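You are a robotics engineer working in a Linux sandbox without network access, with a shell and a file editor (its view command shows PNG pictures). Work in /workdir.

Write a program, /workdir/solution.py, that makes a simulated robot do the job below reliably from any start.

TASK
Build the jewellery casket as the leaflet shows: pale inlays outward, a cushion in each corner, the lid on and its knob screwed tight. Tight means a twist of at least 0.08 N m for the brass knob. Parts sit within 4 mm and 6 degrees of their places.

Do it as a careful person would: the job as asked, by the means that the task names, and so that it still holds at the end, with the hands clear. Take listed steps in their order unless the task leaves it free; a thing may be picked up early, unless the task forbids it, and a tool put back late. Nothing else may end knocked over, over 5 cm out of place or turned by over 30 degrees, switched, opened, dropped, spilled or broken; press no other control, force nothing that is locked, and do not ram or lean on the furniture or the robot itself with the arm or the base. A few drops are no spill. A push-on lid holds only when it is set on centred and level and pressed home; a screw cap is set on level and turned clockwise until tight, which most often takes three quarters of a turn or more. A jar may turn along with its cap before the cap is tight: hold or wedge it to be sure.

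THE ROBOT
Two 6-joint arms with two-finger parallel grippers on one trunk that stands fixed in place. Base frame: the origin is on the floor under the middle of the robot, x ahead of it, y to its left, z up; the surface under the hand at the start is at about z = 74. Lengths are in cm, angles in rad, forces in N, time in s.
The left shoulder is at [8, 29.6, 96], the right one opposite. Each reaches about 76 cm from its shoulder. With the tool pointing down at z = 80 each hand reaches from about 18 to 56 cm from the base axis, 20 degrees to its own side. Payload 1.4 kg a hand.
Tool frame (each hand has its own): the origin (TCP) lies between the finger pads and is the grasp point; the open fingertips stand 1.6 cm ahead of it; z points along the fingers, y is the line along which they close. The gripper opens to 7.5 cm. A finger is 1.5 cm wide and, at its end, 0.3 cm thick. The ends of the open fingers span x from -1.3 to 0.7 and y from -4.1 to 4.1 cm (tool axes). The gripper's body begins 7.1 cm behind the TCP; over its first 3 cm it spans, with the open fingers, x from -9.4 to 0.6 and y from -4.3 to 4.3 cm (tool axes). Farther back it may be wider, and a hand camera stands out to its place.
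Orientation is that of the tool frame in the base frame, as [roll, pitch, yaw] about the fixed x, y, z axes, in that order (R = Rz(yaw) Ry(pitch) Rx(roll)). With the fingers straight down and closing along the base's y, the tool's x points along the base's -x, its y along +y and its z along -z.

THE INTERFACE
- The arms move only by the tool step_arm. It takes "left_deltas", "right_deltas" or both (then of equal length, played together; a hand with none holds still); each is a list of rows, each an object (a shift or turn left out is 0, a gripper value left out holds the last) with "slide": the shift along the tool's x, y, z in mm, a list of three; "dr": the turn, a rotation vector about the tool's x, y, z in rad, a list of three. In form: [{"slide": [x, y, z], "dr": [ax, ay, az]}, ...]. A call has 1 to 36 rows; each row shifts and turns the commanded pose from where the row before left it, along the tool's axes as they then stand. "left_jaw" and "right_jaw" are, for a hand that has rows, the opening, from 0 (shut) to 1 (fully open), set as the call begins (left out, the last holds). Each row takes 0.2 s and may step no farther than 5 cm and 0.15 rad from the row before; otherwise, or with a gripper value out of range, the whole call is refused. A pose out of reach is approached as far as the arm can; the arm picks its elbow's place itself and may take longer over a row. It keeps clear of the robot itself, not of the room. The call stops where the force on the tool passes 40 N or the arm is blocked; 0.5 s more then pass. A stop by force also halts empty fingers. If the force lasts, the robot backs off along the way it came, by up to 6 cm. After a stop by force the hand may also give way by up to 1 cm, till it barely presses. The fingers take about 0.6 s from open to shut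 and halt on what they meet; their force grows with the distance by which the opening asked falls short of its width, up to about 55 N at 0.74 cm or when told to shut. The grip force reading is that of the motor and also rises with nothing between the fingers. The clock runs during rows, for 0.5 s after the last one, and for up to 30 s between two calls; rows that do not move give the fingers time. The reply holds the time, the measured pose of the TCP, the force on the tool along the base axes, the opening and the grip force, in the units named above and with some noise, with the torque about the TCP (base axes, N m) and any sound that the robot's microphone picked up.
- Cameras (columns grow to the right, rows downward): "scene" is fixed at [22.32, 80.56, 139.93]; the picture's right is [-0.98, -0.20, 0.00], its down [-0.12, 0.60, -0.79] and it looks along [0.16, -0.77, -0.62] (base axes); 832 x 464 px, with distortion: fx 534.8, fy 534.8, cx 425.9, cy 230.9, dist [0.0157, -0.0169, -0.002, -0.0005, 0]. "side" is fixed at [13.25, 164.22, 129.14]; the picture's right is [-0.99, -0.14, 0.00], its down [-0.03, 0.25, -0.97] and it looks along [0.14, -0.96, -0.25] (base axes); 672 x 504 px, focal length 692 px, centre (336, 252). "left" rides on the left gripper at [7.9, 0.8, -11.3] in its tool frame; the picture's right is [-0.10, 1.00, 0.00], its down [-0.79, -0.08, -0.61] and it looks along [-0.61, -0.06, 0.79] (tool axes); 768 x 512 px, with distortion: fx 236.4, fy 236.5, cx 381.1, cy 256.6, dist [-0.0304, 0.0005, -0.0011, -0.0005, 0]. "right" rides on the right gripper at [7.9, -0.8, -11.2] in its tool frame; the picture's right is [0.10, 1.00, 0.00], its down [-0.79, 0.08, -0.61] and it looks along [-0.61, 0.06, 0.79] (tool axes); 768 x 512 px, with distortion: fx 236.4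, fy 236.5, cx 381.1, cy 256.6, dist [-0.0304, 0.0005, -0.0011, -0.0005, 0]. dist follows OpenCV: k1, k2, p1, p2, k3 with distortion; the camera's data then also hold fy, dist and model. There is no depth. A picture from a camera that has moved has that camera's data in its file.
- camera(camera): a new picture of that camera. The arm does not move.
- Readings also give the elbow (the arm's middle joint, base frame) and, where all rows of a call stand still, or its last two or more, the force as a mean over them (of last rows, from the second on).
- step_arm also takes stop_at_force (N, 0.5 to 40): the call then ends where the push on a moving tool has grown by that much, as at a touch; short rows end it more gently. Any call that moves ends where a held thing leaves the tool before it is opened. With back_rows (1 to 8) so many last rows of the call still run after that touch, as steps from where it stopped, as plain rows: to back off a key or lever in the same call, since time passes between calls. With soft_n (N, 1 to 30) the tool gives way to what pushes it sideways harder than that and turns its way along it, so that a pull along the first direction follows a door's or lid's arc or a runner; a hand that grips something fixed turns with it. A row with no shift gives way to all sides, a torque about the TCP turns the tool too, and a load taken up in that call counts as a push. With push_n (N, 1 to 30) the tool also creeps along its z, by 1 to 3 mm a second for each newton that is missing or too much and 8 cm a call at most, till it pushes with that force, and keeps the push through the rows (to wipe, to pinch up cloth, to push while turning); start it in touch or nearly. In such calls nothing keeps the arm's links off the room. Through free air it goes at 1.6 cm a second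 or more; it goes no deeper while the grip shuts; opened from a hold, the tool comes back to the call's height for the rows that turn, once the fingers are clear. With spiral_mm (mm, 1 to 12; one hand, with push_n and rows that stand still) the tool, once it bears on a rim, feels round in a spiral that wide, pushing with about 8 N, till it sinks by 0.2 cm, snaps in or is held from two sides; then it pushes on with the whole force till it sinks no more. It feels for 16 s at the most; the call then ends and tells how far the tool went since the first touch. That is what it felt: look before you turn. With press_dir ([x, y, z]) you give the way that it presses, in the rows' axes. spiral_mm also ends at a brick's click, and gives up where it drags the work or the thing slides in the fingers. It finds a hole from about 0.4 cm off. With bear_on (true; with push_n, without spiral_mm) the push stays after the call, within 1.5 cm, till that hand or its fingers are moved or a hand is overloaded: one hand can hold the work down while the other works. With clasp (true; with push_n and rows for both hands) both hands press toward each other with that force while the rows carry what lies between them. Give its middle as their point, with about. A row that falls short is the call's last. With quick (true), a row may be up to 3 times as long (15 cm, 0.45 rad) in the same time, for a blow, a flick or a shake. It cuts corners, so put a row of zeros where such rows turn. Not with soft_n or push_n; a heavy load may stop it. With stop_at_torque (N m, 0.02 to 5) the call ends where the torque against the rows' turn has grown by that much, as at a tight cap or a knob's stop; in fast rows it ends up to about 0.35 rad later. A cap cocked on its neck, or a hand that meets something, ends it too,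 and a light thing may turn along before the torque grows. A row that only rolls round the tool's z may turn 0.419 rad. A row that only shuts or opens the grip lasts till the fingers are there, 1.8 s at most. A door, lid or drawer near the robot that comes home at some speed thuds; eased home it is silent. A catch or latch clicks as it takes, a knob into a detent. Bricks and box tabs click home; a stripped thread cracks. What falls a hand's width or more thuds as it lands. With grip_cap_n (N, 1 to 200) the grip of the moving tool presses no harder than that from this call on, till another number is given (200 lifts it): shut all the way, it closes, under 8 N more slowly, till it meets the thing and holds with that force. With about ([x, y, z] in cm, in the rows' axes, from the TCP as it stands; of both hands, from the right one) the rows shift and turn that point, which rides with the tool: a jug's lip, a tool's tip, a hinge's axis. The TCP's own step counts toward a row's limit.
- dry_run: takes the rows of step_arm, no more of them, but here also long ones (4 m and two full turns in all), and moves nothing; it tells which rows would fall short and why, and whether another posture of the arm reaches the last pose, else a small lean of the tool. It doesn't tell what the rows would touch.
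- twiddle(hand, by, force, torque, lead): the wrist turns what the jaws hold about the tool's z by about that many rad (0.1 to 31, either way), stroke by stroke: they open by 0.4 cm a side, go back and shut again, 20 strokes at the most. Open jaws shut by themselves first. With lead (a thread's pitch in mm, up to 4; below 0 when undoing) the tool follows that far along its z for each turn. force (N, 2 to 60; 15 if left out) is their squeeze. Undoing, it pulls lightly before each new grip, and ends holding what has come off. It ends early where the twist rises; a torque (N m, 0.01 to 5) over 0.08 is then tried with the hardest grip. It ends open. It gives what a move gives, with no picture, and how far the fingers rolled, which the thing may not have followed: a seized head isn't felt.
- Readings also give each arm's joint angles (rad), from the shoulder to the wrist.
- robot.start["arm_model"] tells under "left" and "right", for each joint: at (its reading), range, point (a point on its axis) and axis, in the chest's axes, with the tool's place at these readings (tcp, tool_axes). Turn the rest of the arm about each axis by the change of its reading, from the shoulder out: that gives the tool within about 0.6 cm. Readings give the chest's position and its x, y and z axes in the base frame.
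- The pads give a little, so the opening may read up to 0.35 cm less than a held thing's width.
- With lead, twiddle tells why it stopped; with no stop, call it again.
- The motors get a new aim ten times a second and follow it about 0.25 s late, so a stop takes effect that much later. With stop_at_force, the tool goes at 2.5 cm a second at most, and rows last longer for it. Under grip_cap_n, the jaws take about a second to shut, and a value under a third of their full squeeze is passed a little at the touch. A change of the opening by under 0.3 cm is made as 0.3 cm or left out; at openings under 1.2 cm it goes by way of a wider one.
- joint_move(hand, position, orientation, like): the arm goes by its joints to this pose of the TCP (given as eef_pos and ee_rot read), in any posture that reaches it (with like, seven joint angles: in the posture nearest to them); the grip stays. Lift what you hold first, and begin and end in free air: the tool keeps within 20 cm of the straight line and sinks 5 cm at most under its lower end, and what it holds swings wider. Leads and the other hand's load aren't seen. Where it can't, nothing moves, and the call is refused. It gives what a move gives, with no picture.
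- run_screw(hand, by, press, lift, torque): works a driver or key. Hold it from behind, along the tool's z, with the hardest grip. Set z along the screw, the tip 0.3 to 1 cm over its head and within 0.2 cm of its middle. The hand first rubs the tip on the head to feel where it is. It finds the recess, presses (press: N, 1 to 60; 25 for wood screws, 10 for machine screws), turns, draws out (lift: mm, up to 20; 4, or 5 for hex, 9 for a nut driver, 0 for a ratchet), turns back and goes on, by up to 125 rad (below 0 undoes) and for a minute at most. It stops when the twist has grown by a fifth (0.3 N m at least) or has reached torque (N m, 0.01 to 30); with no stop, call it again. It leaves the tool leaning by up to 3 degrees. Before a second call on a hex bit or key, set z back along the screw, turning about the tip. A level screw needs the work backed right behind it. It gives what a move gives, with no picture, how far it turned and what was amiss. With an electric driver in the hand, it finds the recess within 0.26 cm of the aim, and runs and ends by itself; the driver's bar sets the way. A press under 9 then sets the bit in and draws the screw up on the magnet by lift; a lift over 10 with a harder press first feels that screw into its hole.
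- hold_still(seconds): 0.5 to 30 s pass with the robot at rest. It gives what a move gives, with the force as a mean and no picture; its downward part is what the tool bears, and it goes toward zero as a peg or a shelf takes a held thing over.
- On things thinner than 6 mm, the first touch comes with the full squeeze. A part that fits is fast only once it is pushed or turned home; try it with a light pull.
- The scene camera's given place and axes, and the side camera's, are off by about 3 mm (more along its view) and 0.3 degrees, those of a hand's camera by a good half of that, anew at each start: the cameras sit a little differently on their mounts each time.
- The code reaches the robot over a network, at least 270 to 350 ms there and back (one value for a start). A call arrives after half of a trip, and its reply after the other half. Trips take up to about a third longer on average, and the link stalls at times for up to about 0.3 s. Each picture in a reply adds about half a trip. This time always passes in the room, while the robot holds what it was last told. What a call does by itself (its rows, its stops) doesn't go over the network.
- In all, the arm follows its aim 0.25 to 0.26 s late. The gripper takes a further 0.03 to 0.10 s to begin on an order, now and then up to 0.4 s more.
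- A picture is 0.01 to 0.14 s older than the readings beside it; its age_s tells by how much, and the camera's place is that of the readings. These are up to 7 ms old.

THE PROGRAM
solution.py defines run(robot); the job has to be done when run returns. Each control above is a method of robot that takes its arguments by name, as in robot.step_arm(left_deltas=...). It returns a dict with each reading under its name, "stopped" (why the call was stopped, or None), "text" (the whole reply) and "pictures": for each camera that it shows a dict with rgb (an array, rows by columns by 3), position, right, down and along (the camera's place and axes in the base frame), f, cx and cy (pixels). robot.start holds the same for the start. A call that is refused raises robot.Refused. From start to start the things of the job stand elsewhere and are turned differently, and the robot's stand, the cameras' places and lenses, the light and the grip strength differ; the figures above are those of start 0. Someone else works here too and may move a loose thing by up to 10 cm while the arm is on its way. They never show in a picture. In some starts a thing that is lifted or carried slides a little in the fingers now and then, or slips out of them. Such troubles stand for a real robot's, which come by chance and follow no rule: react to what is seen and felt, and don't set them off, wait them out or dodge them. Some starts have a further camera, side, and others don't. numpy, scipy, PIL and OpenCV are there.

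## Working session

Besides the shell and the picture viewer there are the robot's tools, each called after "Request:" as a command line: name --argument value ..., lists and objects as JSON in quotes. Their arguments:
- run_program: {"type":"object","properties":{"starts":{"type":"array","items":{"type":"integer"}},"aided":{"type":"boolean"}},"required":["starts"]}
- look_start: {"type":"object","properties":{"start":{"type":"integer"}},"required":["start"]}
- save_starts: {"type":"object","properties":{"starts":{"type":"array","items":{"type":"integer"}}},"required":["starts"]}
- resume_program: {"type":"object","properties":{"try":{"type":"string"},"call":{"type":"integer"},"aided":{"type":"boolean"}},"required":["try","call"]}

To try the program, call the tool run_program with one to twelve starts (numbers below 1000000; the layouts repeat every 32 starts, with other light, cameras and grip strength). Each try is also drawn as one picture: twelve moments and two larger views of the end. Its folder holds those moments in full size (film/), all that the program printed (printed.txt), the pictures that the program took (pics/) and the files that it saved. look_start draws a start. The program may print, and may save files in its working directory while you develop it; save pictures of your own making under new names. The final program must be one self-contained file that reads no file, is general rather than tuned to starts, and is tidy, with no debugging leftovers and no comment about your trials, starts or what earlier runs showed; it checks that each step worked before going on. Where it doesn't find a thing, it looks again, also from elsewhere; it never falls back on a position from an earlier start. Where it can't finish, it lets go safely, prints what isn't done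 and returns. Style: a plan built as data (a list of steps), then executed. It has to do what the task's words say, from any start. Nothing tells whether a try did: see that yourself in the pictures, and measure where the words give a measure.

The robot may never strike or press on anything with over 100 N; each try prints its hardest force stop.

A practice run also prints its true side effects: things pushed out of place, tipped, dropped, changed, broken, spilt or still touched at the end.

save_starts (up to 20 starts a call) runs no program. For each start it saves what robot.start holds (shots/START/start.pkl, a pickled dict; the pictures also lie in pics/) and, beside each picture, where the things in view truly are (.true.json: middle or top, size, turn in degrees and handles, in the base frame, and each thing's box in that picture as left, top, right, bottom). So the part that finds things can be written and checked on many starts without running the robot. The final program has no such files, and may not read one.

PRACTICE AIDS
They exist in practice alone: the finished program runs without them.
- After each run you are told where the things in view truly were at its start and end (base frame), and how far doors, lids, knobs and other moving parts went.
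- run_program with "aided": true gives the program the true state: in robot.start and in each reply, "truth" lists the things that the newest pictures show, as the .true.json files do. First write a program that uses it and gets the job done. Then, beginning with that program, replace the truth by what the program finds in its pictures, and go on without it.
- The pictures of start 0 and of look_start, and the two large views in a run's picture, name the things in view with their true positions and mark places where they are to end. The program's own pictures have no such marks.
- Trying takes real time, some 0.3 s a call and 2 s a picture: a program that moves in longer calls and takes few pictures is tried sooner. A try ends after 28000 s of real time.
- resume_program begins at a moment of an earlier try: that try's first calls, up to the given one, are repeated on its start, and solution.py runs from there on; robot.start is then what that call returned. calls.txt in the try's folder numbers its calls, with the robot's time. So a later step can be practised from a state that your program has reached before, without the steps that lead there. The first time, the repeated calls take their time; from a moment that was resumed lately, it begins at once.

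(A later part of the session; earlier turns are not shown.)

```bash
cd /workdir; cat src/kit.py src/find.py src/devtools.py src/room.py
```

```text
from solid import *

# ---------------------------------------------------------------- the kit
# The bench frame has its origin on the floor under the middle of the casket's base.

TABLE_Z, MAT_Z, FLOOR_Z, RIM_Z = 74.0, 75.1, 76.7, 81.7
TABLE_EDGE, MAT_X, MAT_Y = -24.7, (-20.5, 11.5), 37.0
HOLE_X, HOLE_Y, SLOT_Y = 5.6, 8.0, 2.6
POST_HALF, POST_TALL, TENON_TALL = 0.89, 6.25, 1.25
PANEL_HALF, PANEL_TALL, DIVIDER_HALF, DIVIDER_TALL = 0.35, 5.0, 0.2, 3.4
STRIP_X, STRIP_Z, STRIP_HOLES = -15.5, 76.4, (-7.5, -2.0, 3.5, 9.0)
RACK_X, RACK_PITCH, RACK_Y, RACK_Z = 8.4, 4.3, 24.5, 76.08
LID_REST, LID_PLUG, LID_TOP, STUD_TOP = (3.7, -25.0, 76.5), 0.62, 1.28, 2.0
CUSHION_HALF, CUSHION_TALL = 2.15, 2.8
CORNERS = ((1, 1), (-1, 1), (-1, -1), (1, -1))


def panel_shape(half_length, grooves):
    """Lies along y with its inlay facing -x and its origin in the middle of its lower edge."""
    voids = [box((0.06, 1), (y - 0.255, y + 0.255), 9) for y in grooves]
    return Shape(cut(box(PANEL_HALF, half_length, (0, PANEL_TALL), WALNUT), *voids)
                 + [box((-PANEL_HALF, -0.3), half_length - 1.58, (1.76, 3.27), MAPLE)])


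def divider_shape(half_length, slots, slot_z):
    voids = [box(1, (y - 0.255, y + 0.255), slot_z) for y in slots]
    return Shape(cut(box(DIVIDER_HALF, half_length, (0, DIVIDER_TALL), MAPLE), *voids))


# A post has its origin at the tip of its tenon and its grooves in the faces toward -x and -y.
POST = Shape(cut(box(POST_HALF, POST_HALF, (TENON_TALL, POST_TALL), WALNUT),
                 box((-2, -0.5), 0.4, 9), box(0.4, (-2, -0.5), 9))
             + [box(0.43, 0.43, (0, TENON_TALL), WALNUT)], 0.3)
LONG_PANEL = panel_shape(7.44, (-SLOT_Y, SLOT_Y))
SHORT_PANEL = panel_shape(5.04, (0,))
LONG_DIVIDER = divider_shape(7.88, (-SLOT_Y, SLOT_Y), (1.67, 9))
CROSS_DIVIDER = divider_shape(5.48, (0,), (-9, 1.73))
RACKED = (LONG_PANEL, LONG_PANEL, SHORT_PANEL, SHORT_PANEL, LONG_DIVIDER, CROSS_DIVIDER, CROSS_DIVIDER)
LID = Shape([box(4.6, 7.0, (0, LID_PLUG), WALNUT), box(6.76, 9.19, (LID_PLUG, LID_TOP), WALNUT),
             box(4.21, 6.6, (LID_TOP - 0.05, LID_TOP), MAPLE)])
CUSHION = Shape([box(*half, (0, CUSHION_TALL), VELVET) for half in ((2.1, 1.1), (1.1, 2.1), (1.75, 1.75))],
                skins=[turned([(2.05, 0), (2.17, 0.3), (2.17, 2.55), (2.0, 2.85)], 3.3)])
KNOB = Shape([box(*half, (1.3, 2.5), BRASS) for half in ((1.15, 0.55), (0.55, 1.15), (0.9, 0.9))]
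             + [box(0.55, 0.55, (0, 1.3), BRASS)],
             skins=[turned([(1.22, 1.32), (1.22, 2.24), (0.85, 2.6), (0.36, 2.85)]), turned([(0.7, 0), (0.7, 1.32)])])
# The leaflet has its origin in the middle of its lower edge and leans back toward +x.
LEAFLET = Shape([box((0, 0.3), 21.2, (0, 30.5), PAPER)], 0.2)
LEAFLET_LEAN = 28 * DEG
# The shelf that the robot's arms stand on, in the base frame.
PLATFORM = Shape([box((-8, 16.5), 46, (80, 85.3), STEEL)], 0.4)


def bench_shape():
    """The table, the mat, and what is fixed on it: base, cleats, holed strip and rack."""
    boxes = [box((TABLE_EDGE, 150), 150, (70, TABLE_Z), TABLE), box(MAT_X, MAT_Y, (TABLE_Z, 75.03), BEECH),
             box((MAT_X[0] + 0.74, MAT_X[1] - 0.74), MAT_Y - 0.73, (74.5, 75.15), FELT)]
    holes = [box((a * HOLE_X - 0.47, a * HOLE_X + 0.47), (b * HOLE_Y - 0.47, b * HOLE_Y + 0.47), 99)
             for a, b in CORNERS]
    boxes += cut(box(7.19, 9.59, (MAT_Z, FLOOR_Z), WALNUT), *holes)
    boxes.append(box(5.0, 6.9, (FLOOR_Z - 0.1, FLOOR_Z), VELVET))
    for a in (-1, 1):
        boxes += [box((a * 7.27, a * 8.25), 4.99, (MAT_Z, 75.87), BEECH),
                  box(3.49, (a * 9.67, a * 10.65), (MAT_Z, 75.87), BEECH)]
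    holes = [box((STRIP_X - 0.48, STRIP_X + 0.48), (y - 0.48, y + 0.48), 99) for y in STRIP_HOLES]
    boxes += cut(box((STRIP_X - 1.41, STRIP_X + 1.41), (-8.91, 10.41), (MAT_Z, STRIP_Z), BEECH), *holes)
    for k, shape in enumerate(RACKED):
        middle, half = np.array([RACK_X - k * RACK_PITCH, RACK_Y]), shape.bounds[1, :2]
        outer, inner = half + (0.54, 0.6), half + 0.05
        boxes += cut(box(*zip(middle - outer, middle + outer), (MAT_Z, RACK_Z), BEECH),
                     box(*zip(middle - inner, middle + inner), 99))
    return Shape(boxes)


BENCH = bench_shape()
from itertools import islice, product
from see import *

# ---------------------------------------------------------------- finding things

STREWN = {'cushion': 4, 'knob': 1, 'post': 4}


def kit_as_laid_out(S):
    """The bench at S with the panels and dividers in their rack and the lid on its rest."""
    names = ('long panel',) * 2 + ('short panel',) * 2 + ('long divider',) + ('cross divider',) * 2
    racked = [Body(name, shape, S @ frame((RACK_X - k * RACK_PITCH, RACK_Y, MAT_Z)), True)
              for k, (name, shape) in enumerate(zip(names, RACKED))]
    return [Body('bench', BENCH, S, True), *racked, Body('lid', LID, S @ frame(LID_REST), True)]


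def find_bench(view):
    """The bench frame as a fixed camera sees it, or None."""
    ground = np.c_[grid(np.arange(-26, 18, 1.5), np.arange(-42, 43, 1.5))]
    length, mat, _, _ = cast(kit_as_laid_out(np.eye(4)), 1e3 * Z, np.c_[ground, np.full(len(ground), MAT_Z - 1e3)])
    P = np.c_[ground, 1e3 + length * (MAT_Z - 1e3)]
    want = np.stack([np.select([mat == FELT, mat == TABLE], [1, -1], -0.3),
                     np.select([mat == VELVET, mat == WALNUT], [6, -3], 0)], 1)
    maps = cv2.GaussianBlur(felt_and_velvet(view), (0, 0), 2)
    maps = np.pad(maps[1:-1, 1:-1], ((1, 1), (1, 1), (0, 0))).astype(np.float32)

    def pose(x):
        return frame((x[0], x[1], 0), rz(x[2]))

    def score(x):
        return (view.sample(view.project(apply(pose(x), P))[None], maps)[0] * want).sum()

    best = max(grid(np.arange(30, 72, 2.5), np.arange(-25, 26, 2.5), (-0.15, 0, 0.15)), key=score)
    for step in (1, 0.5, 0.2):
        best = max(best + grid(*[np.arange(-2, 3) * step * unit_ for unit_ in (1, 1, 0.04)]), key=score)
    bodies = kit_as_laid_out(pose(best))
    view.T = view.told
    share, count = align(view, [view], bodies, bodies, [1, 1, 1, 0.01, 0.01, 0.01], (10, 6, 3, 2))
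    S = view.told @ inv(view.T) @ pose(best)
    eye = view.told[:3, 3]
    centre = eye + (apply(S, MAT_Z * Z) - eye) * (MAT_Z - eye[2]) / (apply(S, MAT_Z * Z) - eye)[2]
    return pose((*centre[:2], heading(S))) if share > 0.45 and count > 200 else None


def ramp(x, zero, one):
    return np.clip((x - zero) / (one - zero), 0, 1)


def ground(S, P):
    """Height of the table, the mat or the casket's base under points."""
    x, y, _ = apply(inv(S), P).T
    on_mat = (x > MAT_X[0]) & (x < MAT_X[1]) & (np.abs(y) < MAT_Y)
    return np.select([(np.abs(x) < 7.2) & (np.abs(y) < 9.6), on_mat], [FLOOR_Z, MAT_Z], TABLE_Z)


def clues(view, bodies):
    """At half size: how far each pixel speaks for an unknown post, cushion, knob or paper, and its known depth."""
    h, w = view.h // 2, view.w // 2
    uv = grid(np.arange(h), np.arange(w))[:, ::-1] * 2 + 0.5
    free = ~view.mask[:2 * h:2, :2 * w:2]
    depth, mat = np.zeros((h, w), np.float32), np.full((h, w), UNKNOWN)
    depth[free], hit, _, normal = cast(bodies, view.T[:3, 3], view.rays(uv[free.ravel()]))
    mat[free] = np.where(np.isin(hit, (BEECH, MAPLE)) & (normal[:, 2] < 0.5) | (hit == STEEL), WALNUT, hit)
    level = np.log(cv2.resize(view.rgb[:2 * h, :2 * w], (w, h), interpolation=cv2.INTER_AREA) + 8.)
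    if (mat == FELT).sum() < 200:
        return np.zeros((h, w, 5), np.float32)
    level -= np.median(level[mat == FELT], 0)
    red, yellow, light = level[..., 0] - level[..., 1], level[..., 1] - level[..., 2], level.mean(2)

    def near(*materials):
        return cv2.dilate(np.isin(mat, materials).astype(np.uint8), np.ones((3, 3)))

    velvet = ramp(red - yellow, 0.6, 0.9)
    dark = np.maximum(ramp(light - 1.5 * red, -0.45, -0.85), 1 - near(TABLE, BEECH, MAPLE, PAPER, UNKNOWN))
    brass = ramp(yellow - 0.8 * red + 0.15 * np.minimum(light + 0.3, 0), 0.03, 0.2) * ramp(red, 0.05, 0.15)
    walnut = ramp(red, 0.1, 0.22) * ramp(red + yellow, 0.1, 0.25) * (1 - velvet) * dark
    walnut *= 1 - brass * ramp(light, -0.8, -0.4)
    paper = ramp(yellow + red, 0.2, 0.08) * ramp(red, 0.05, 0.1) * ramp(light, -0.6, -0.3)
    maps = [match * (1 - near(material)) * (1 - 0.3 * near(PAPER, UNKNOWN)) - (1 - match) * doubt for match, material, doubt
            in ((walnut, WALNUT, 1), (velvet, VELVET, 1), (brass, BRASS, 0.4), (paper, UNKNOWN, 1))]
    return np.dstack([*maps, depth]).astype(np.float32)


def support(sights, P, kind):
    """From -1 to 1: how well the views agree that the points are filled by that kind of thing."""
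    flat, total, weight = P.reshape(-1, 3), 0, 0.8
    for view, maps in sights:
        C = apply(inv(view.T), flat)
        u, v = np.round((view.pixels(C).T - 0.5) / 2).astype(int)
        inside = (u >= 0) & (v >= 0) & (u < maps.shape[1]) & (v < maps.shape[0]) & (np.abs(C[:, 0]) < 2 * C[:, 2])
        found = maps[v * inside, u * inside]
        seen = inside & (found[:, -1] > C[:, 2] - 0.3)
        total, weight = total + found[:, kind] * seen, weight + seen * np.maximum(np.abs(found[:, kind]), 0.3)
    return (total / weight).reshape(P.shape[:-1])


def find_leaflet(S, views, bodies):
    """The leaflet, where its lower part shows as paper against the table."""
    sights = [(view, clues(view, bodies)) for view in views]
    sheet = grid((0,), np.arange(-20, 21, 2.), (0.4, 1, 2, 4, 7, 10))

    def pose(x):
        return S @ frame((x[0], x[1], TABLE_Z), rz(x[2]) @ ry(LEAFLET_LEAN))

    def best_of(options):
        return options[support(sights, np.array([apply(pose(x), points) for x in options]), 3).dot(weight).argmax()]

    around = np.vstack([grid((0,), (-23, -22, 22, 23), (0.4, 1, 2, 4, 7, 10)),
                        grid((-1, -2), np.arange(-20, 21, 2.), (0,)) @ ry(LEAFLET_LEAN)])
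    points, weight = np.vstack([sheet, around]), np.r_[np.ones(len(sheet)), -np.ones(len(around))]
    best = best_of(grid(np.arange(13, 28, 1.), np.arange(-21, 22, 3.), np.arange(-0.4, 0.41, 0.05)))
    for step in (1, 0.4):
        best = best_of(best + grid(*[np.arange(-3, 4) * step * scale for scale in (0.6, 1.2, 0.03)]))
    return Body('leaflet', LEAFLET, pose(best))


def candidates(S, sights, bodies, name):
    """Yields the likeliest poses of unknown things of that name, each with a score."""
    cell, heights = 0.3, np.arange(0.8, 6, 0.7)
    xs, ys = np.arange(max(TABLE_EDGE - 1, 16.6 - S[0, 3]), 24, cell), np.arange(-48, 48, cell)
    P = apply(S, grid(xs, ys, (0,)))
    P[:, 2] = ground(S, P)
    P, layers = P.reshape(len(xs), len(ys), 3), {}

    def filled(points, least=-1):
        """For each place on the ground, the mean support at these points about it."""
        total = 0
        for x, y, z in points:
            k = np.abs(heights - z).argmin()
            if k not in layers:
                layer = support(sights, P + heights[k] * Z, ('post', 'cushion', 'knob').index(name))
                for leaflet in (b for b in bodies if b.name == 'leaflet'):
                    behind, along, _ = np.moveaxis(apply(inv(leaflet.T), P + heights[k] * Z), -1, 0)
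                    layer[(behind > -0.5) & (np.abs(along) < 21)] = -0.3
                layers[k] = np.pad(cv2.blur(layer.astype(np.float32), (3, 3)), 16)
            i, j = 16 + round(x / cell), 16 + round(y / cell)
            total = total + layers[k][i:i + len(xs), j:j + len(ys)].clip(least)
        return total / len(points)

    if name == 'post':
        poses = [np.eye(4)] + [frame(z * Z, rz(yaw) @ ry(tilt * DEG)) @ frame(-3.3 * Z)
                               for z, tilt in ((POST_HALF, 90), (1.9, 90), (2.5, 60))
                               for yaw in np.arange(12 if tilt == 90 else 24) * np.pi / 12]
        core, around = grid((0,), (0,), (1.5, 2.5, 3.5, 4.5, 5.5)), grid((0,), (-1.9, 1.9), (1.5, 3.5, 5.5))
        scores = [np.minimum(filled(apply(T, core[:3])), filled(apply(T, core[2:]))) - 0.1 * (T[2, 3] > 1 or T[2, 2] > 0.1)
                  - filled(np.vstack([apply(T, around), apply(T, around @ rz(np.pi / 2))[3:]]), 0) for T in poses]
        scores[0] += 0.2
    else:
        inner, outer, levels = (1.5, 3.6, (0.8, 2.2)) if name == 'cushion' else (0.8, 2.4, (1.5, 2.2))
        poses = [np.eye(4)]
        scores = [filled(turned([(r, z) for r in (inner / 2, inner) for z in levels])[::5])
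                  - filled(turned([(outer, z) for z in levels])[::4], 0)]
    scores = np.array([cv2.GaussianBlur(score, (0, 0), 1) for score in scores]) * (xs > TABLE_EDGE + 0.3)[:, None]
    while scores.max() > 0.05:
        k, i, j = np.unravel_index(scores.argmax(), scores.shape)
        yield frame(P[i, j], S[:3, :3]) @ poses[k], scores.max()
        reach = {'post': 3.4 if k else 2, 'cushion': 3.8, 'knob': 2.5}[name]
        scores[:, np.linalg.norm(P - P[i, j], axis=2) < reach] = 0


def overlaps(body, others):
    """Whether the core of a body would lie inside, or right against, any of the others."""
    bounds = body.shape.bounds
    core = apply(body.T, bounds.mean(0) + grid(*[(-0.3, 0, 0.3)] * 3) * np.maximum(bounds[1] - bounds[0], 2.4))
    return any((b.shape.material(apply(inv(b.T), core)) != AIR).mean() > 0.2 for b in others)


def upright(T):
    return T[2, 2] > 0.9


def resting_poses(S, body):
    """The ways that a thing which was only roughly found may lie."""
    T = body.T
    if body.name == 'post' and not upright(T):
        middle = frame(3.3 * Z)
        ends = [T, T @ frame(6.6 * Z, rx(np.pi))][:1 + (T[2, 2] < 0.3)]
        return [end @ middle @ frame(R=rx(a)) @ inv(middle) for end in ends for a in (-0.1, 0, 0.1)]
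    rim = apply(T, turned([(3.2, 0)]))
    if body.name != 'cushion':
        return [frame((*T[:2, 3], z), T[:3, :3]) @ frame(R=rz(a)) for z in set(ground(S, (rim + T[:3, 3]) / 2))
                for a in (np.arange(4) * np.pi / 8 if body.name == 'post' else (0,))]
    fall = ((ground(S, rim).mean() - ground(S, rim))[:, None] * (rim - T[:3, 3])).sum(0)
    leans = [T]
    if fall.any():
        leans.append(frame(np.r_[T[:2, 3], 74.8], expm(0.4 * unit(np.cross(Z, fall))) @ T[:3, :3]))
    return [lean @ frame(R=rz(a)) for lean in leans for a in np.arange(5) * np.pi / 10]


def turn_by_grooves(post, views, bodies):
    """Turns a post about its axis by quarters till its grooves are where the views have uneven faces."""
    across, votes = (-0.66, 0.66, -0.24, 0, 0.24), np.zeros(4)
    others = [b for b in bodies if b is not post]
    patches = [(grid((-POST_HALF,), across, np.arange(2, 5.8, 0.6)), -X), (grid((-0.74, -0.66), across, (POST_TALL,)), Z)]
    for k, view, (patch, normal) in product(range(4), views, patches):
        T, eye = post.T @ frame(R=rz(k * np.pi / 2)), view.T[:3, 3]
        P = apply(T, patch)
        facing = unit(eye - P.mean(0)) @ T[:3, :3] @ normal
        if facing > 0.3 and view.shows(P).all() and (cast(others, eye, P - eye)[0] > 1).all():
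            uv, rim = view.project(P), np.abs(patch[:, 1]) > 0.5
            tones = tone(view.sample(uv[None])[0])
            middle = [tones[patch[:, 1] == a].mean(0) - tones[rim].mean(0) for a in across[2:]]
            size = np.linalg.norm(uv[patch[:, 1] == across[0]] - uv[patch[:, 1] == across[1]], axis=1).mean()
            votes[k] += ramp(size, 3, 15) * facing * (ramp(np.linalg.norm(middle, axis=1).mean(), 0.02, 0.25) - 0.25)
    k = (votes + np.roll(votes, -1)).argmax()
    post.T, post.margin = post.T @ frame(R=rz(k * np.pi / 2)), np.abs(votes[:2] - votes[2:]).min()


def refine(body, views, bodies, starts=None, span=0.3):
    """Fits a strewn thing to the views, from the best of some poses and of shifts within a span."""
    views = [view for view in views if view.shows(apply(body.T, grid(*body.shape.bounds.T))).any()]
    sigma = {'post': [0.4, 0.4, 0.03, 0.004, 0.004, 0.3] if upright(body.T) else [0.3, 0.3, 0.5, 0.12, 0.12, 0.05],
             'cushion': [0.5, 0.5, 0.3, 0.2, 0.2, 0.3], 'knob': [0.4, 0.4, 0.03, 0.02, 0.02, 0.01]}[body.name]
    best_fit(body, views, bodies, starts or [body.T], grid(*[np.arange(-span, span + 0.01, 0.15)] * 2, (0,)), sigma)
    if body.name == 'post':
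        turn_by_grooves(body, views, bodies)
        align(body, views, bodies, [body], sigma, (2,))
    body.merit = merit(body, views, bodies)


def find_loose(S, views, bodies, name, shape, count):
    """Up to so many things of that name that the views show and that are not among the bodies yet."""
    sights, found = [(view, clues(view, bodies)) for view in views], []
    for T, score in islice(candidates(S, sights, bodies, name), 2 * count + 3):
        body = Body(name, shape, T)
        if score < 0.1 or len(found) >= count and score + 0.8 < found[count - 1][0]:
            break
        known = bodies + [b for _, b in found]
        refine(body, views, known + [body], resting_poses(S, body), 1.35)
        note('candidate', name, score, body.merit, body.margin, apply(inv(S), body.middle()), body.T[2, 2], overlaps(body, known))  # dev
        if body.merit > 0.04 and not overlaps(body, known):
            found = sorted(found + [(score + 2.5 * body.merit, body)], key=lambda f: -f[0])
    return [body for _, body in found[:count]]
"""Development only: logging. Lines that end in '# dev' are stripped by build.py."""
import numpy as np, pickle, time, zlib
np.set_printoptions(precision=2,suppress=True,linewidth=200)
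MM=np.array([10,10,10,57.3,57.3,57.3])
NOTES=[]; STATE=dict(calls=0,shots=0,quiet=False)
def note(*a,**k):
    if 'view' in k:
        v=k.pop('view'); k['T']=v.T.copy(); k['mask']=zlib.compress(np.packbits(v.mask).tobytes()); k['shot']=STATE['shots']; v.call=STATE['calls']
    if 'body' in k:
        b=k.pop('body'); k['name']=b.name; k['pose']=b.T.copy(); k['of_shot']=STATE['shots']
    NOTES.append((STATE['calls'],a,k))
    if not STATE['quiet']:
        with open('notes.txt','a') as f: print(f"[{STATE['calls']}]",*[round(float(x),3) if isinstance(x,(float,np.floating)) else x for x in a],file=f)
class Spy:
    def __init__(s,robot): s._r=robot; s.start=robot.start; s.Refused=robot.Refused; s.log=[]
    def __getattr__(s,n):
        if n.startswith('__'): raise AttributeError(n)
        f=getattr(s._r,n)
        def g(**k):
            STATE['calls']+=1; STATE['shots']+=n=='camera'; r=f(**k); s.log.append((n,k,{a:b for a,b in r.items() if a!='pictures'}))
            t=[l for l in r['text'].split('\n') if not l.startswith(('time_s','left_','right_','chest','left joints','right joints'))]
            if n not in('camera','dry_run') and t or 'short' in r['text']: note('TEXT',t)
            return r
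        return g
    def save(s): pickle.dump(dict(log=s.log,start=s.start,notes=NOTES),open('log.pkl','wb'))
class _P(pickle.Pickler):
    def persistent_id(s,o):
        if isinstance(o,Spy): return 'robot'
        if type(o).__name__=='Shape':
            import kit; return [n for n,v in vars(kit).items() if v is o][0]
        if type(o).__name__=='View': return 'view'
def checkpoint(job,label=''):
    note('CHECKPOINT',label)
    with open(f"ck{STATE['calls']:04d}.pkl",'wb') as f: _P(f).dump(job.__dict__)
def restore(job,robot):
    import kit,json
    if robot.start['time_s']<1: return False
    path=json.load(open('/workdir/resume.json'))['file']
    class U(pickle.Unpickler):
        def persistent_load(s,n): return robot if n=='robot' else None if n=='view' else getattr(kit,n)
    job.__dict__.update(U(open(path,'rb')).load()); STATE['calls']=int(path[-8:-4])
    return True
from find import *
from arm import *

# ---------------------------------------------------------------- room for the hand

SAFE_Z = 83.3
# The gripper's plate, its body, the camera and the camera's bracket, in the tool frame.
HOUSING = np.array([box((-9.4, 0.8), 5, (-10.1, -5.7))[:2], box((-8.4, 0.8), 4, (-20, -10))[:2],
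                    box((5.7, 10.1), 3, (-13.5, -9.1))[:2], box((0, 8), 2, (-13, -10.5))[:2]])
# The points of the hand that the controller keeps away from the robot's own body.
GUARDED = np.array([(9.4, 0, -11.3), (7.9, 0, -15), (-8.6, 0, -11), *grid((-9.4, 0), (-5.2, 5.2), (-4.3,)),
                    *grid((0,), (-3.5, 3.5), (1.5,))])


def hand_corners(gap):
    """The outermost points of the hand, in the tool frame."""
    fingers = [grid(s[1:3], side * (gap / 2 + s[3:]), s[:1]) for s in FINGER for side in (-1, 1)]
    return np.vstack(fingers + [grid(*bounds.T) for bounds in HOUSING])


def outside(excess):
    """Signed distance from a box, given how far points lie beyond it along each axis."""
    return np.linalg.norm(np.maximum(excess, 0), axis=-1) + np.minimum(excess.max(-1), 0)


def hand_distance(P, shut, wide):
    """How far points in the tool frame are from the hand while its gap goes from shut to wide."""
    x, y, z = P[:, 0], np.abs(P[:, 1]), P[:, 2]
    least, most, inner, outer = (np.interp(-z, -FINGER[:, 0], column) for column in FINGER.T[1:])
    excess = np.stack([np.maximum(0.7 * (least - x), x - most), np.maximum(z - FINGER[0, 0], FINGER[-1, 0] - z),
                       np.maximum(shut / 2 + inner - y, y - wide / 2 - outer)], 1)
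    housing = np.maximum(HOUSING[:, :1] - P, P - HOUSING[:, 1:])
    return np.minimum(outside(excess), 0.6 * outside(housing).min(0))


def body_distance(T):
    """About how far a hand at T is from being held back by the platform or an arm's foot."""
    x, y, z = apply(T, GUARDED).T
    return min(outside(np.c_[x - 17.1, np.abs(y) - 46, z - 86.2]).min(),
               outside(np.c_[np.hypot(x - 6, np.abs(y) - 30) - 6.7, z - 103]).min())


class World:
    """What is known of the bench and of the things on it."""

    def __init__(self, S):
        self.S, self.bodies = S, [*kit_as_laid_out(S), Body('platform', PLATFORM, np.eye(4))]
        self.hands, self.scene = [], None

    def loose(self, name):
        return [b for b in self.bodies if b.name == name and b.seat is None]

    def fitted(self, name):
        return [b for b in self.bodies if b.name == name and b.seat is not None]

    def cloud(self, about, without=(), within=17):
        """Points on whatever stands near a place."""
        P = np.vstack([apply(b.T, b.shape.P) for b in self.bodies if b not in without])
        return P[(np.linalg.norm(P[:, :2] - about[:2], axis=1) < within) & (P[:, 2] > TABLE_Z + 0.5)]

    def room(self, T, shut, wide, cloud):
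        """The least distance of the hand from things as it comes straight down to T, and from the ground."""
        corners = apply(T, hand_corners(wide))
        cloud = cloud[cloud[:, 2] > corners[:, 2].min() - 1.2]
        P = np.vstack([apply(inv(T), cloud[cloud[:, 2] - lift > corners[:, 2].min() - 1.2] - lift * Z)
                       for lift in (0, 1.2, 2.4, 3.6, 5)])
        return hand_distance(P, shut, wide).min(initial=1.2), (corners[:, 2] - ground(self.S, corners)).min()
```

```bash
cd /workdir; cat src/arm.py src/see.py
```

```text
from geom import *

# ---------------------------------------------------------------- the arms

# How far each joint's command leads its reading while it turns up, and while it turns down (rad).
LEAD_UP = np.array([0.008, 0.023, 0.0135, 0.0115, 0.0115, 0.014])
LEAD_DOWN = np.array([-0.008, -0.031, -0.018, -0.012, -0.011, -0.014])
STIFFNESS = np.array([8000, 8000, 8000, 1000, 1000, 1000])
BACKLASH = np.array([0.0033, 0.001, 0.001, 0.001, 0.003, 0.0015])
PLAY = BACKLASH * (1, 0, 0, 0, 1, 1)
# The joints that are nudged; a jolt of the command turns each by a share of what it has beyond its bite.
LIGHT = np.array([0, 3, 4, 5])
BITE, JOLT_SHARE = np.array([0.018, 0.018, 0.021, 0.015]), np.array([0.48, 0.42, 0.36, 0.42])


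class Chain:
    """Closed-form kinematics of one arm: swing, shoulder, elbow, wrist pitch, wrist lean and roll."""

    def __init__(self, model, chest):
        points, axes = np.array(model['point']) + chest, np.array(model['axis'])
        tool = frame(np.array(model['tcp']) + chest, np.array(model['tool_axes']).T)
        wrist = points[5] + axes[5] * ((points[6] - points[5]) @ axes[5])
        self.base = np.r_[points[0, :2], points[1, 2]]
        self.offset = np.linalg.norm((points[1] - points[0])[:2])
        self.links = np.linalg.norm(np.diff([points[1], points[3], points[4], wrist], axis=0), axis=1)
        self.wrist = apply(inv(tool), wrist)
        self.q0, self.at = self.inverse(tool), np.delete(model['at'], 2)
        self.sign = np.sign((self.joints(self.q0)[1] * np.delete(axes, 2, 0)).sum(1))
        span = np.delete(model['range'], 2, 0) - self.at[:, None]
        self.limits = np.sort(self.q0[:, None] + self.sign[:, None] * span, 1)

    def joints(self, q):
        """A point on each joint's axis, those axes, and the tool's pose."""
        swing, pitch = rz(q[0]), np.cumsum(q[1:4])
        steps = np.stack([self.links * np.sin(pitch), np.zeros(3), self.links * np.cos(pitch)], 1)
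        points = self.base + np.cumsum(np.vstack([self.offset * X, steps]), 0) @ swing.T
        hand = swing @ ry(pitch[2] - np.pi)
        R = hand @ rx(q[4]) @ DOWN @ rz(q[5])
        return (np.vstack([self.base, points, points[3]]), np.array([Z, *[swing[:, 1]] * 3, hand[:, 0], R[:, 2]]),
                frame(points[3] - R @ self.wrist, R))

    def forward(self, q):
        return self.joints(q)[2]

    def jacobian(self, q, point=(0, 0, 0)):
        points, axes, T = self.joints(q)
        return np.hstack([np.cross(axes, apply(T, point) - points), axes]).T

    def inverse(self, T):
        """Joints for a pose; beyond reach the elbow's angle comes out negative."""
        wrist = apply(T, self.wrist) - self.base
        swing = np.arctan2(wrist[1], wrist[0])
        M = rz(-swing) @ T[:3, :3]
        pitch, lean = np.arctan2(M[0, 2], M[2, 2]) % (2 * np.pi), np.arcsin(np.clip(M[1, 2], -1, 1))
        upper, fore, last = self.links
        out = np.hypot(*wrist[:2]) - self.offset - last * np.sin(pitch)
        up = wrist[2] - last * np.cos(pitch)
        bend = (out * out + up * up - upper ** 2 - fore ** 2) / (2 * upper * fore)
        elbow = np.arccos(max(bend, -1)) if bend <= 1 else -np.sqrt(2 * (bend - 1))
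        shoulder = np.arctan2(out, up) - np.arctan2(fore * np.sin(elbow), upper + fore * np.cos(elbow))
        roll = heading((ry(pitch - np.pi) @ rx(lean) @ DOWN).T @ M)
        return np.array([swing, shoulder, elbow, pitch - shoulder - elbow, lean, roll])


class Calibration:
    """Learns from the hand's camera where the tool truly is for given joint readings."""

    # Joint offsets, tool shift, stand shift, backlash, sag, stand tilt, joint gains.
    SIGMA = np.repeat([0.05, 1.0, 0.7, 0.001, 0.01, 0.005, 0.01], [6, 3, 3, 6, 5, 2, 6])
    WEIGHT = np.repeat([12., 250.], 3)
    TYPICAL = np.array([0, 0.8, 1.3, 1.0, 0, 0])

    def __init__(self, chain):
        self.chain, self.theta = chain, np.zeros(len(self.SIGMA))
        self.sights, self.latest = [], None

    def features(self, q, slack):
        J, T, pitch = self.chain.jacobian(q), self.chain.forward(q), np.sin(np.cumsum(q[1:4]))
        ahead, aside, _ = T[:3, 2] @ rz(q[0])
        sag = J[:, [1, 1, 2, 3, 4]] * (pitch[0], pitch[1], pitch[1], 0.3 * pitch[2] + 0.7 * ahead, aside)
        T = twisted(T, -J @ (slack * PLAY))
        return T, np.hstack([J, np.vstack([T[:3, :3], np.zeros((3, 3))]), np.eye(6)[:, :3], J * slack, sag,
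                             np.eye(6)[:, 3:5], J * (q - self.TYPICAL)]) * self.SIGMA

    def tool(self, q, slack):
        T, F = self.features(q, slack)
        error = F @ self.theta
        if self.latest is not None:
            where, rest = self.latest
            distance, angle = apart(where, T)
            error = error + rest * np.exp(-(distance / 12) ** 2 - (angle / 0.5) ** 2)
        return twisted(T, error)

    def learn(self, q, slack, true):
        T, F = self.features(q, slack)
        error = twist(T, true)
        self.sights = [s for s in self.sights if (np.array(apart(s[0], T)) > (1.0, 0.1)).any()]
        self.sights.append((T, F * self.WEIGHT[:, None], error * self.WEIGHT))
        A, y = np.vstack([s[1] for s in self.sights]), np.concatenate([s[2] for s in self.sights])
        self.theta = np.linalg.solve(A.T @ A + np.eye(A.shape[1]), A.T @ y)
        self.latest = T, error - F @ self.theta


class Arm:
    """One arm: keeps track of its command and moves the tool by its true pose."""

    def __init__(self, robot, side):
        self.robot, self.side = robot, side
        self.chain = Chain(robot.start['arm_model'][side], np.array(robot.start['chest position']))
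        self.calibration = Calibration(self.chain)
        self.q, self.slack, self.weight = self.chain.q0, np.zeros(6), 0
        self.take(robot.start)
        self.command, self.aim, self.astray = self.q, self.chain.forward(self.q), False

    def take(self, reply):
        """Reads a reply: the position is steady, the angles are not, so the two are blended."""
        side, self.reply = self.side, reply
        self.read = frame(reply[side + '_eef_pos'], Rotation.from_euler('xyz', reply[side + '_ee_rot']).as_matrix())
        chain = self.chain
        q = chain.q0 + chain.sign * (np.delete(reply[side + '_joint angles'], 2) - chain.at)
        weight = np.repeat([1 / 0.006, 1 / 0.001], 3)
        A = np.vstack([chain.jacobian(q) * weight[:, None], np.eye(6) / 0.001])
        miss = np.r_[twist(chain.forward(q), self.read) * weight, np.zeros(6)]
        self.turn_to(q + np.linalg.lstsq(A, miss, rcond=None)[0])
        self.gap, self.squeeze = reply[side + '_finger_gap'], reply[side + '_finger_force']
        self.force = np.array(reply[side + '_contact_force'])

    def turn_to(self, q):
        self.q, self.slack = q, np.clip(self.slack + (q - self.q) / BACKLASH, -1, 1)

    @property
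    def tool(self):
        return self.calibration.tool(self.q, self.slack)

    def joints_for(self, T, slack=None, rounds=4):
        """The joint readings at which the tool truly is at T."""
        slack, q = self.slack if slack is None else slack, self.chain.inverse(T)
        for _ in range(rounds):
            q = self.chain.inverse(self.chain.forward(q) @ inv(self.calibration.tool(q, slack)) @ T)
        return q

    def effort(self, q, point, force):
        """How far the command must be ahead for a point of the tool to push with that force."""
        return force @ self.chain.jacobian(q, point)[:3] / STIFFNESS

    def lead(self, q, way):
        """How far the command must be ahead for each joint to turn that way; way 0 is at ease."""
        load = np.ones(6)
        load[1] = np.hypot(*(apply(self.chain.forward(q), self.chain.wrist) - self.chain.base)[:2]) / 45
        friction = load * ((LEAD_UP + LEAD_DOWN) + (LEAD_UP - LEAD_DOWN) * np.clip(way, -1, 1)) / 2
        return friction + self.effort(q, (0, 0, 2.5), self.weight * Z)

    def rows(self, commands, step=4.8, turn=0.145):
        """The rows that take the tool's command through joint commands, and the pose where they leave it.

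        The controller rounds each row, so the next one makes up for that.
        """
        rows, last = [], self.aim
        for q in commands:
            for T in between(last, self.chain.forward(q), step, turn):
                x = twist(np.eye(4), inv(last) @ T)
                x = np.r_[x[:3].round(2), x[3:].round(3)] * (np.abs(x).max() > 0.006 or np.abs(x[3:]).max() > 0.0006)
                rows.append({'slide': (10 * x[:3]).tolist(), 'dr': x[3:].tolist()})
                last = moved(last, x)
        return rows, last

    def permits(self, commands):
        """Whether the controller would play these commands in full."""
        rows, _ = self.rows(commands[::-1 - len(commands) // 36][::-1], 400, 7)
        return 'fall short' not in self.robot.dry_run(**{self.side + '_deltas': rows})['text']

    def send(self, commands, jaw=None, **options):
        """Plays joint commands; tells why they were cut short, if they were."""
        rows, aim = self.rows(commands)
        if jaw is not None:
            options[self.side + '_jaw'] = float(np.clip(jaw / 7.5, 0, 1))
        for i in range(0, len(rows), 36):
            self.take(self.robot.step_arm(**{self.side + '_deltas': rows[i:i + 36]}, **options))
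            if self.reply['stopped'] or 'out of reach' in self.reply['text']:
                self.command, self.aim, self.astray = self.q, self.chain.forward(self.q), True
                return self.reply['stopped'] or 'out of reach'
        self.command, self.aim = commands[-1], aim
        return None

    def rebase(self):
        """Makes the command known again; to be done in free air."""
        q = self.q + self.lead(self.q, 0)
        T = self.chain.forward(q)
        self.take(self.robot.joint_move(hand=self.side, position=T[:3, 3].tolist(),
                                        orientation=Rotation.from_matrix(T[:3, :3]).as_euler('xyz').tolist()))
        self.command, self.aim, self.astray = q, T, False
from functools import cached_property
import cv2
from kit import *

# ---------------------------------------------------------------- fitting the model to pictures

# Slices through a finger in the tool frame: z, least x, greatest x, inner y, outer y.
FINGER = np.array([(1.6, -0.5, 0.7, 0.0, 0.3), (0.0, -2.0, 0.8, 0.07, 0.87), (-2.0, -4.0, 0.85, 0.16, 1.66),
                   (-4.3, -8.5, 1.0, 0.26, 2.76), (-6.9, -9.2, 0.7, 0.3, 2.8)])


class View:
    """A picture, with the camera's pose as told and as fitted (T)."""

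    def __init__(self, picture):
        self.rgb = np.asarray(picture['rgb'], np.uint8)
        self.h, self.w = self.rgb.shape[:2]
        self.f = np.array([picture['f'], picture.get('fy', picture['f'])])
        self.c = np.array([picture['cx'], picture['cy']])
        self.dist = np.array(picture.get('dist', np.zeros(5)), float)
        U, _, V = np.linalg.svd(np.stack([picture['right'], picture['down'], picture['along']], 1))
        self.told = self.T = frame(picture['position'], U @ V)
        self.mask, self.sure = np.zeros((self.h, self.w), bool), True

    def pixels(self, C):
        """Pixels of points given in the camera's frame."""
        xy = np.clip(C[..., :2] / np.maximum(C[..., 2:], 1e-3), -2.6, 2.6)
        x, y = xy[..., 0], xy[..., 1]
        k1, k2, p1, p2, k3 = self.dist
        r = x * x + y * y
        g = 1 + r * (k1 + r * (k2 + r * k3))
        return np.stack([x * g + 2 * p1 * x * y + p2 * (r + 2 * x * x),
                         y * g + p1 * (r + 2 * y * y) + 2 * p2 * x * y], -1) * self.f + self.c

    def project(self, P):
        return self.pixels(apply(inv(self.T), P))

    def rays(self, uv):
        C = np.ones((len(uv), 3))
        C[:, :2] = (uv - self.c) / self.f
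        for _ in range(4):
            C[:, :2] += (uv - self.pixels(C)) / self.f
        return C @ self.T[:3, :3].T

    def shows(self, P, margin=3):
        """Which points lie inside the picture and off the masked part."""
        C = apply(inv(self.T), P)
        uv = self.pixels(C)
        spread = np.linalg.norm(C[:, :2] / np.maximum(C[:, 2:], 1e-3) * self.f / (self.w, self.h), axis=1)
        ok = ((C[:, 2] > 2) & (spread < 0.9) & (uv > margin).all(1)
              & (uv < (self.w - 1 - margin, self.h - 1 - margin)).all(1))
        u, v = np.round(uv[ok]).astype(int).T
        ok[ok] = ~self.mask[v, u]
        return ok

    @cached_property
    def colours(self):
        return self.rgb.astype(np.float32)

    @cached_property
    def yellowness(self):
        """A grey picture in which brass is light, whatever it mirrors."""
        ratio = cv2.medianBlur((self.colours[..., 1] + 10) / (self.colours[..., 2] + 10), 3)
        return np.dstack([50 * ratio.clip(0.5, 2.2) - 12] * 3)

    def sample(self, uv, image=None):
        uv, image = uv.astype(np.float32), self.colours if image is None else image
        return cv2.remap(image, uv[..., 0], uv[..., 1], cv2.INTER_LINEAR, borderMode=cv2.BORDER_REPLICATE)

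    def mask_out(self, solids, margin):
        """Masks convex solids, each given by its corners."""
        mask = self.mask.astype(np.uint8)
        for P in solids:
            cv2.fillConvexPoly(mask, cv2.convexHull(np.round(self.project(P)).astype(np.int32)), 1)
        self.mask = cv2.dilate(mask, np.ones((margin, margin))) > 0


def gripper_solids(gap):
    """The corners of the convex pieces of the fingers and the gripper's body, in the tool frame."""
    solids = [grid((-9, 1.0), (-5, 5), (-7.5, -5.7)), grid((-8, 0.8), (-3.6, 3.6), (-13, -7))]
    for side in (-1, 1):
        rings = [grid(s[1:3], side * (gap / 2 + s[3:]), s[:1]) for s in FINGER]
        solids += [np.vstack(pair) for pair in zip(rings, rings[1:])]
    return solids


def tone(colour):
    """Log brightness and red-green balance: what edges are told by."""
    level = np.log(colour + 12)
    return np.stack([level.mean(-1), 2.5 * (level[..., 1] - level[..., 0])], -1)


def outline(view, skins):
    """Evenly spread points and directions along the outline that convex skins have in a view."""
    points, directions = [], []
    hulls = [P[cv2.convexHull(view.project(P).astype(np.float32), returnPoints=False)[:, 0]] for P in skins]
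    for P in hulls:
        D = np.roll(P, -1, 0) - P
        ends = np.r_[0, np.cumsum(np.linalg.norm(D, axis=1))]
        at = np.interp(np.arange(0.1, ends[-1], 0.3 / len(skins)), ends, np.arange(len(ends)))
        i = at.astype(int)
        rim = P[i] + (at - i)[:, None] * D[i]
        others = [view.project(other).astype(np.float32) for other in hulls if other is not P]
        free = [all(cv2.pointPolygonTest(other, uv, False) < 0 for other in others) for uv in view.project(rim).tolist()]
        points.append(rim[free])
        directions.append(unit(D[i])[free])
    return np.vstack(points), np.vstack(directions)


def visible_edges(view, bodies, wanted, room=2.0):
    """Edge points of the wanted bodies that show a clean step, with their normals and that step."""
    rounded = bool(wanted[0].shape.skins)
    if rounded:
        P, D = outline(view, [apply(wanted[0].T, skin) for skin in wanted[0].shape.skins])
        bodies = [b for b in bodies if b is not wanted[0]]
    else:
        P = np.vstack([apply(b.T, b.shape.P) for b in wanted])
        D = np.vstack([b.shape.D @ b.T[:3, :3].T for b in wanted])
    eye = view.T[:3, 3]
    i = np.flatnonzero(view.shows(P))
    rays = P[i] - eye
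    i = i[cast(bodies, eye, rays)[0] > 1 - (0.3 if rounded else 0.03) / np.linalg.norm(rays, axis=1)]
    uv = view.project(P[i])
    normal = unit(view.project(P[i] + 0.01 * D[i]) - uv)[:, ::-1] * (1, -1)
    if wanted[0].shape is KNOB:
        return P[i], normal, np.tile((-0.4, 0.), (len(i), 1))
    probes = uv[:, None] + np.array([-room, -0.25, 0.25, room])[:, None] * normal[:, None]
    _, mat, _, N = cast(bodies, eye, view.rays(probes.reshape(-1, 2)))
    mat, N = mat.reshape(-1, 4), N.reshape(-1, 4, 3)
    if rounded:
        mat[:, :2], N[:, :2] = wanted[0].shape.mat[0], 0.5 * Z
    even = ((mat[:, ::2] == mat[:, 1::2]) & (np.abs(N[:, ::2] - N[:, 1::2]).sum(2) < 0.3)).all(1)
    shade = tone(COLOURS[mat[:, 1:3]] * (0.55 + 0.45 * N[:, 1:3, 2:].clip(-0.5, 1)))
    step = shade[:, 1] - shade[:, 0]
    ok = even & (np.linalg.norm(step, axis=1) > 0.2) & ((mat != UNKNOWN).all(1) | (not wanted[0].firm))
    return P[i][ok], normal[ok], step[ok]


def find_edges(view, P, normal, step, reach):
    """Searches along each normal for the expected step; gives its pixel and a weight."""
    def profile(at, offsets):
        line = at[:, None] + offsets[:, None] * normal[:, None]
        return sum(view.sample(line + a * normal[:, None, ::-1] * (-1, 1)) for a in (-1.2, 0, 1.2)) / 3

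    if not len(P):
        return np.zeros((0, 2)), np.zeros(0)
    pitch, k = (0.5, 3) if reach < 9 else (1.0, 2)
    n = round(reach / pitch) + k + 1
    offsets, at = np.arange(-n, n + 1) * pitch, view.project(P)
    tones = tone(profile(at, offsets))
    rise, e = tones[:, 2 * k:] - tones[:, :-2 * k], unit(step)[:, None]
    score = (rise * e).sum(2) - 0.4 * np.abs(rise[..., 0] * e[..., 1] - rise[..., 1] * e[..., 0])
    offsets, peak = offsets[k:-k], np.zeros(score.shape, bool)
    peak[:, 1:-1] = (score[:, 1:-1] >= score[:, :-2]) & (score[:, 1:-1] > score[:, 2:])
    worth = np.minimum(score / np.linalg.norm(step, axis=1)[:, None], 1) * np.exp(-0.5 * (offsets / reach) ** 2)
    worth = np.where(peak & (score > 0.12), worth, 0)
    at, worth = at + offsets[worth.argmax(1), None] * normal, worth.max(1)
    near = np.arange(-5, 6) * 0.5
    for _ in range(2 if reach < 9 else 0):
        c = profile(at, near)
        w = np.maximum((np.diff(c, axis=1) * (c[:, 8] - c[:, 2])[:, None]).sum(2), 0) ** 2 * np.hanning(12)[1:-1]
        at = at + ((w * (near[1:] - 0.25)).sum(1) / (w.sum(1) + 1e-9))[:, None] * normal
    return at, np.where(worth > 0.2, np.minimum(1.5 * worth, 1), 0)


def tones_across(view, body, P, normal, shifts):
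    """For each shift of a body's edge points, the tones at two pixels on either side of each."""
    line = view.project(P + shifts[:, None])[:, :, None] + np.array([-2, -1, 1, 2])[:, None] * normal[:, None]
    image = view.yellowness if body.shape is KNOB else view.colours
    return tone(view.sample(line.reshape(len(shifts), -1, 2), image)).reshape(len(shifts), -1, 4, 2)


def align_brass(knob, views, bodies, root, prior):
    """Shifts the knob till its outline best parts yellow from less yellow; root weighs its way from the prior."""
    for step in (0.1, 0.03):
        shifts = grid(*[np.arange(-4, 5) * step] * 3)
        total = -0.3 * ((apply(inv(prior), knob.T[:3, 3] + shifts) @ root[:, :3].T) ** 2).sum(1)
        for view in views:
            P, normal, _ = visible_edges(view, bodies, [knob])
            if len(P):
                level = tones_across(view, knob, P, normal, shifts)[..., 0]
                total += (level @ (0.5, 0.5, -0.5, -0.5)).clip(-0.3, 0.45).sum(1)
        knob.T = shifted(knob.T, shifts[total.argmax()])


def align(thing, views, bodies, wanted, sigma, reaches, prior=None):
    """Moves thing (a view, or the one wanted body) till the wanted edges lie on those in the views.

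    sigma is how far it may be from the prior along and about its own axes, as six numbers or as a
    root of their covariance. Gives the share of edge points that match, and how many do.
    """
    prior = thing.T if prior is None else prior
    root = np.linalg.inv(np.diag(sigma) if np.ndim(sigma) == 1 else sigma)
    if wanted[0].shape is KNOB:
        return align_brass(thing, views, bodies, root, prior)

    def misses(T):
        out = []
        for view, (P, normal, at) in zip(views, found):
            to_camera = inv(T) if thing is view else inv(view.T) @ T @ inv(start)
            out.append(((view.pixels(apply(to_camera, P)) - at) * normal).sum(1))
        return np.concatenate(out)

    for reach in reaches:
        start, found, weight = thing.T, [], []
        for view in views:
            P, normal, step = visible_edges(view, bodies, wanted)
            at, w = find_edges(view, P, normal, step, reach)
            found.append((P, normal, at))
            weight.append(w)
        weight = np.concatenate([[], *weight])
        if weight.sum() < 4:
            return 0., 0
        for scale in (reach / 2, reach / 3, reach / 5, max(reach / 8, 0.4)):
            r = misses(thing.T)
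            J = np.stack([(misses(moved(thing.T, 1e-4 * d)) - r) / 1e-4 for d in np.eye(6)], 1)
            w = weight / (1 + (r / scale) ** 2) ** 2 / max(scale, 0.7) ** 2
            off = twist(np.eye(4), inv(prior) @ thing.T)
            thing.T = moved(thing.T, -np.linalg.solve(J.T @ (J * w[:, None]) + root.T @ root,
                                                      J.T @ (w * r) + root.T @ root @ off))
    matched = (np.abs(misses(thing.T)) < 1) & (weight > 0)
    return matched.mean(), matched.sum()


def agreement(body, views, bodies, shifts=np.zeros((1, 3))):
    """For each shift, how many more of a body's edge points the views bear out than not; and how many they show."""
    total, count = np.zeros(len(shifts)), 0
    for view in views:
        P, normal, step = visible_edges(view, bodies, [body], 1.5)
        if len(P):
            tones = tones_across(view, body, P, normal, shifts)
            rise = ((tones[:, :, 2:] - tones[:, :, :2]) * unit(step)[:, None]).sum(3).max(2)
            total += (np.clip(rise / (0.6 * np.linalg.norm(step, axis=1).clip(0, 0.6)), -0.3, 1) - 0.45).sum(1)
            count += len(P)
    return total, count


def merit(body, views, bodies):
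    """About 0.3 for a body that is where the views show it, and below zero for one that is not."""
    score, count = agreement(body, views, bodies)
    return score[0] / (count + 20)


def best_fit(body, views, bodies, starts, shifts, sigma, tries=3):
    """Fits a body from the most promising of some poses, each tried with all the shifts; gives its merit."""
    tried, fits = [], []
    for body.T in starts:
        scores, _ = agreement(body, views, bodies, shifts)
        tried.append((scores.max(), shifted(body.T, shifts[scores.argmax()])))
    for _, body.T in sorted(tried, key=lambda fit: -fit[0])[:tries]:
        align(body, views, bodies, [body], sigma, (5, 3, 2))
        fits.append((agreement(body, views, bodies)[0], body.T))
    body.T = max(fits, key=lambda fit: fit[0])[1]
    return merit(body, views, bodies)


def felt_and_velvet(view):
    """How green and how red each pixel is, each from 0 to 1."""
    r, g, b = np.moveaxis(np.log(cv2.GaussianBlur(view.colours, (0, 0), 1.2) + 6), -1, 0)
    return np.dstack([np.minimum(g - r + 0.03, g - b - 0.05) / 0.08, (r - 2 * g + b - 0.5) / 0.2]).clip(0, 1)


def aim_roughly(view, bodies, span=0.14):
    """Turns the camera till felt and velvet lie where the picture has them."""
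    uv = grid(np.arange(4, view.w, 9), np.arange(4, view.h, 9))
    rays = view.rays(uv[~view.mask[uv[:, 1], uv[:, 0]]].astype(float))
    length, mat, _, _ = cast(bodies, view.T[:3, 3], rays)
    known = (mat != UNKNOWN) & (length < 90)
    if known.sum() < 50:
        return
    P = (view.T[:3, 3] + length[:, None] * rays)[known]
    want = np.stack([np.where(mat[known] == FELT, 1, -1), np.where(mat[known] == VELVET, 2, -1)], 1)
    maps = np.dstack([cv2.GaussianBlur(felt_and_velvet(view), (0, 0), 3), np.ones((view.h, view.w))])
    maps[view.mask] = 0
    maps = np.pad(maps[1:-1, 1:-1], ((1, 1), (1, 1), (0, 0))).astype(np.float32)

    def score(T):
        m = view.sample(view.pixels(apply(inv(T), P))[None], maps)[0]
        return ((2 * m[:, :2] - m[:, 2:]) * want).sum() / max(m[:, 2].sum(), 0.7 * len(P))

    for step, n in ((span / 3, 3), (span / 7, 1), (span / 14, 1)):
        turns = grid(*[np.arange(-n, n + 1) * step] * 3)
        view.T = max((moved(view.T, np.r_[0, 0, 0, turn]) for turn in turns), key=score)
```

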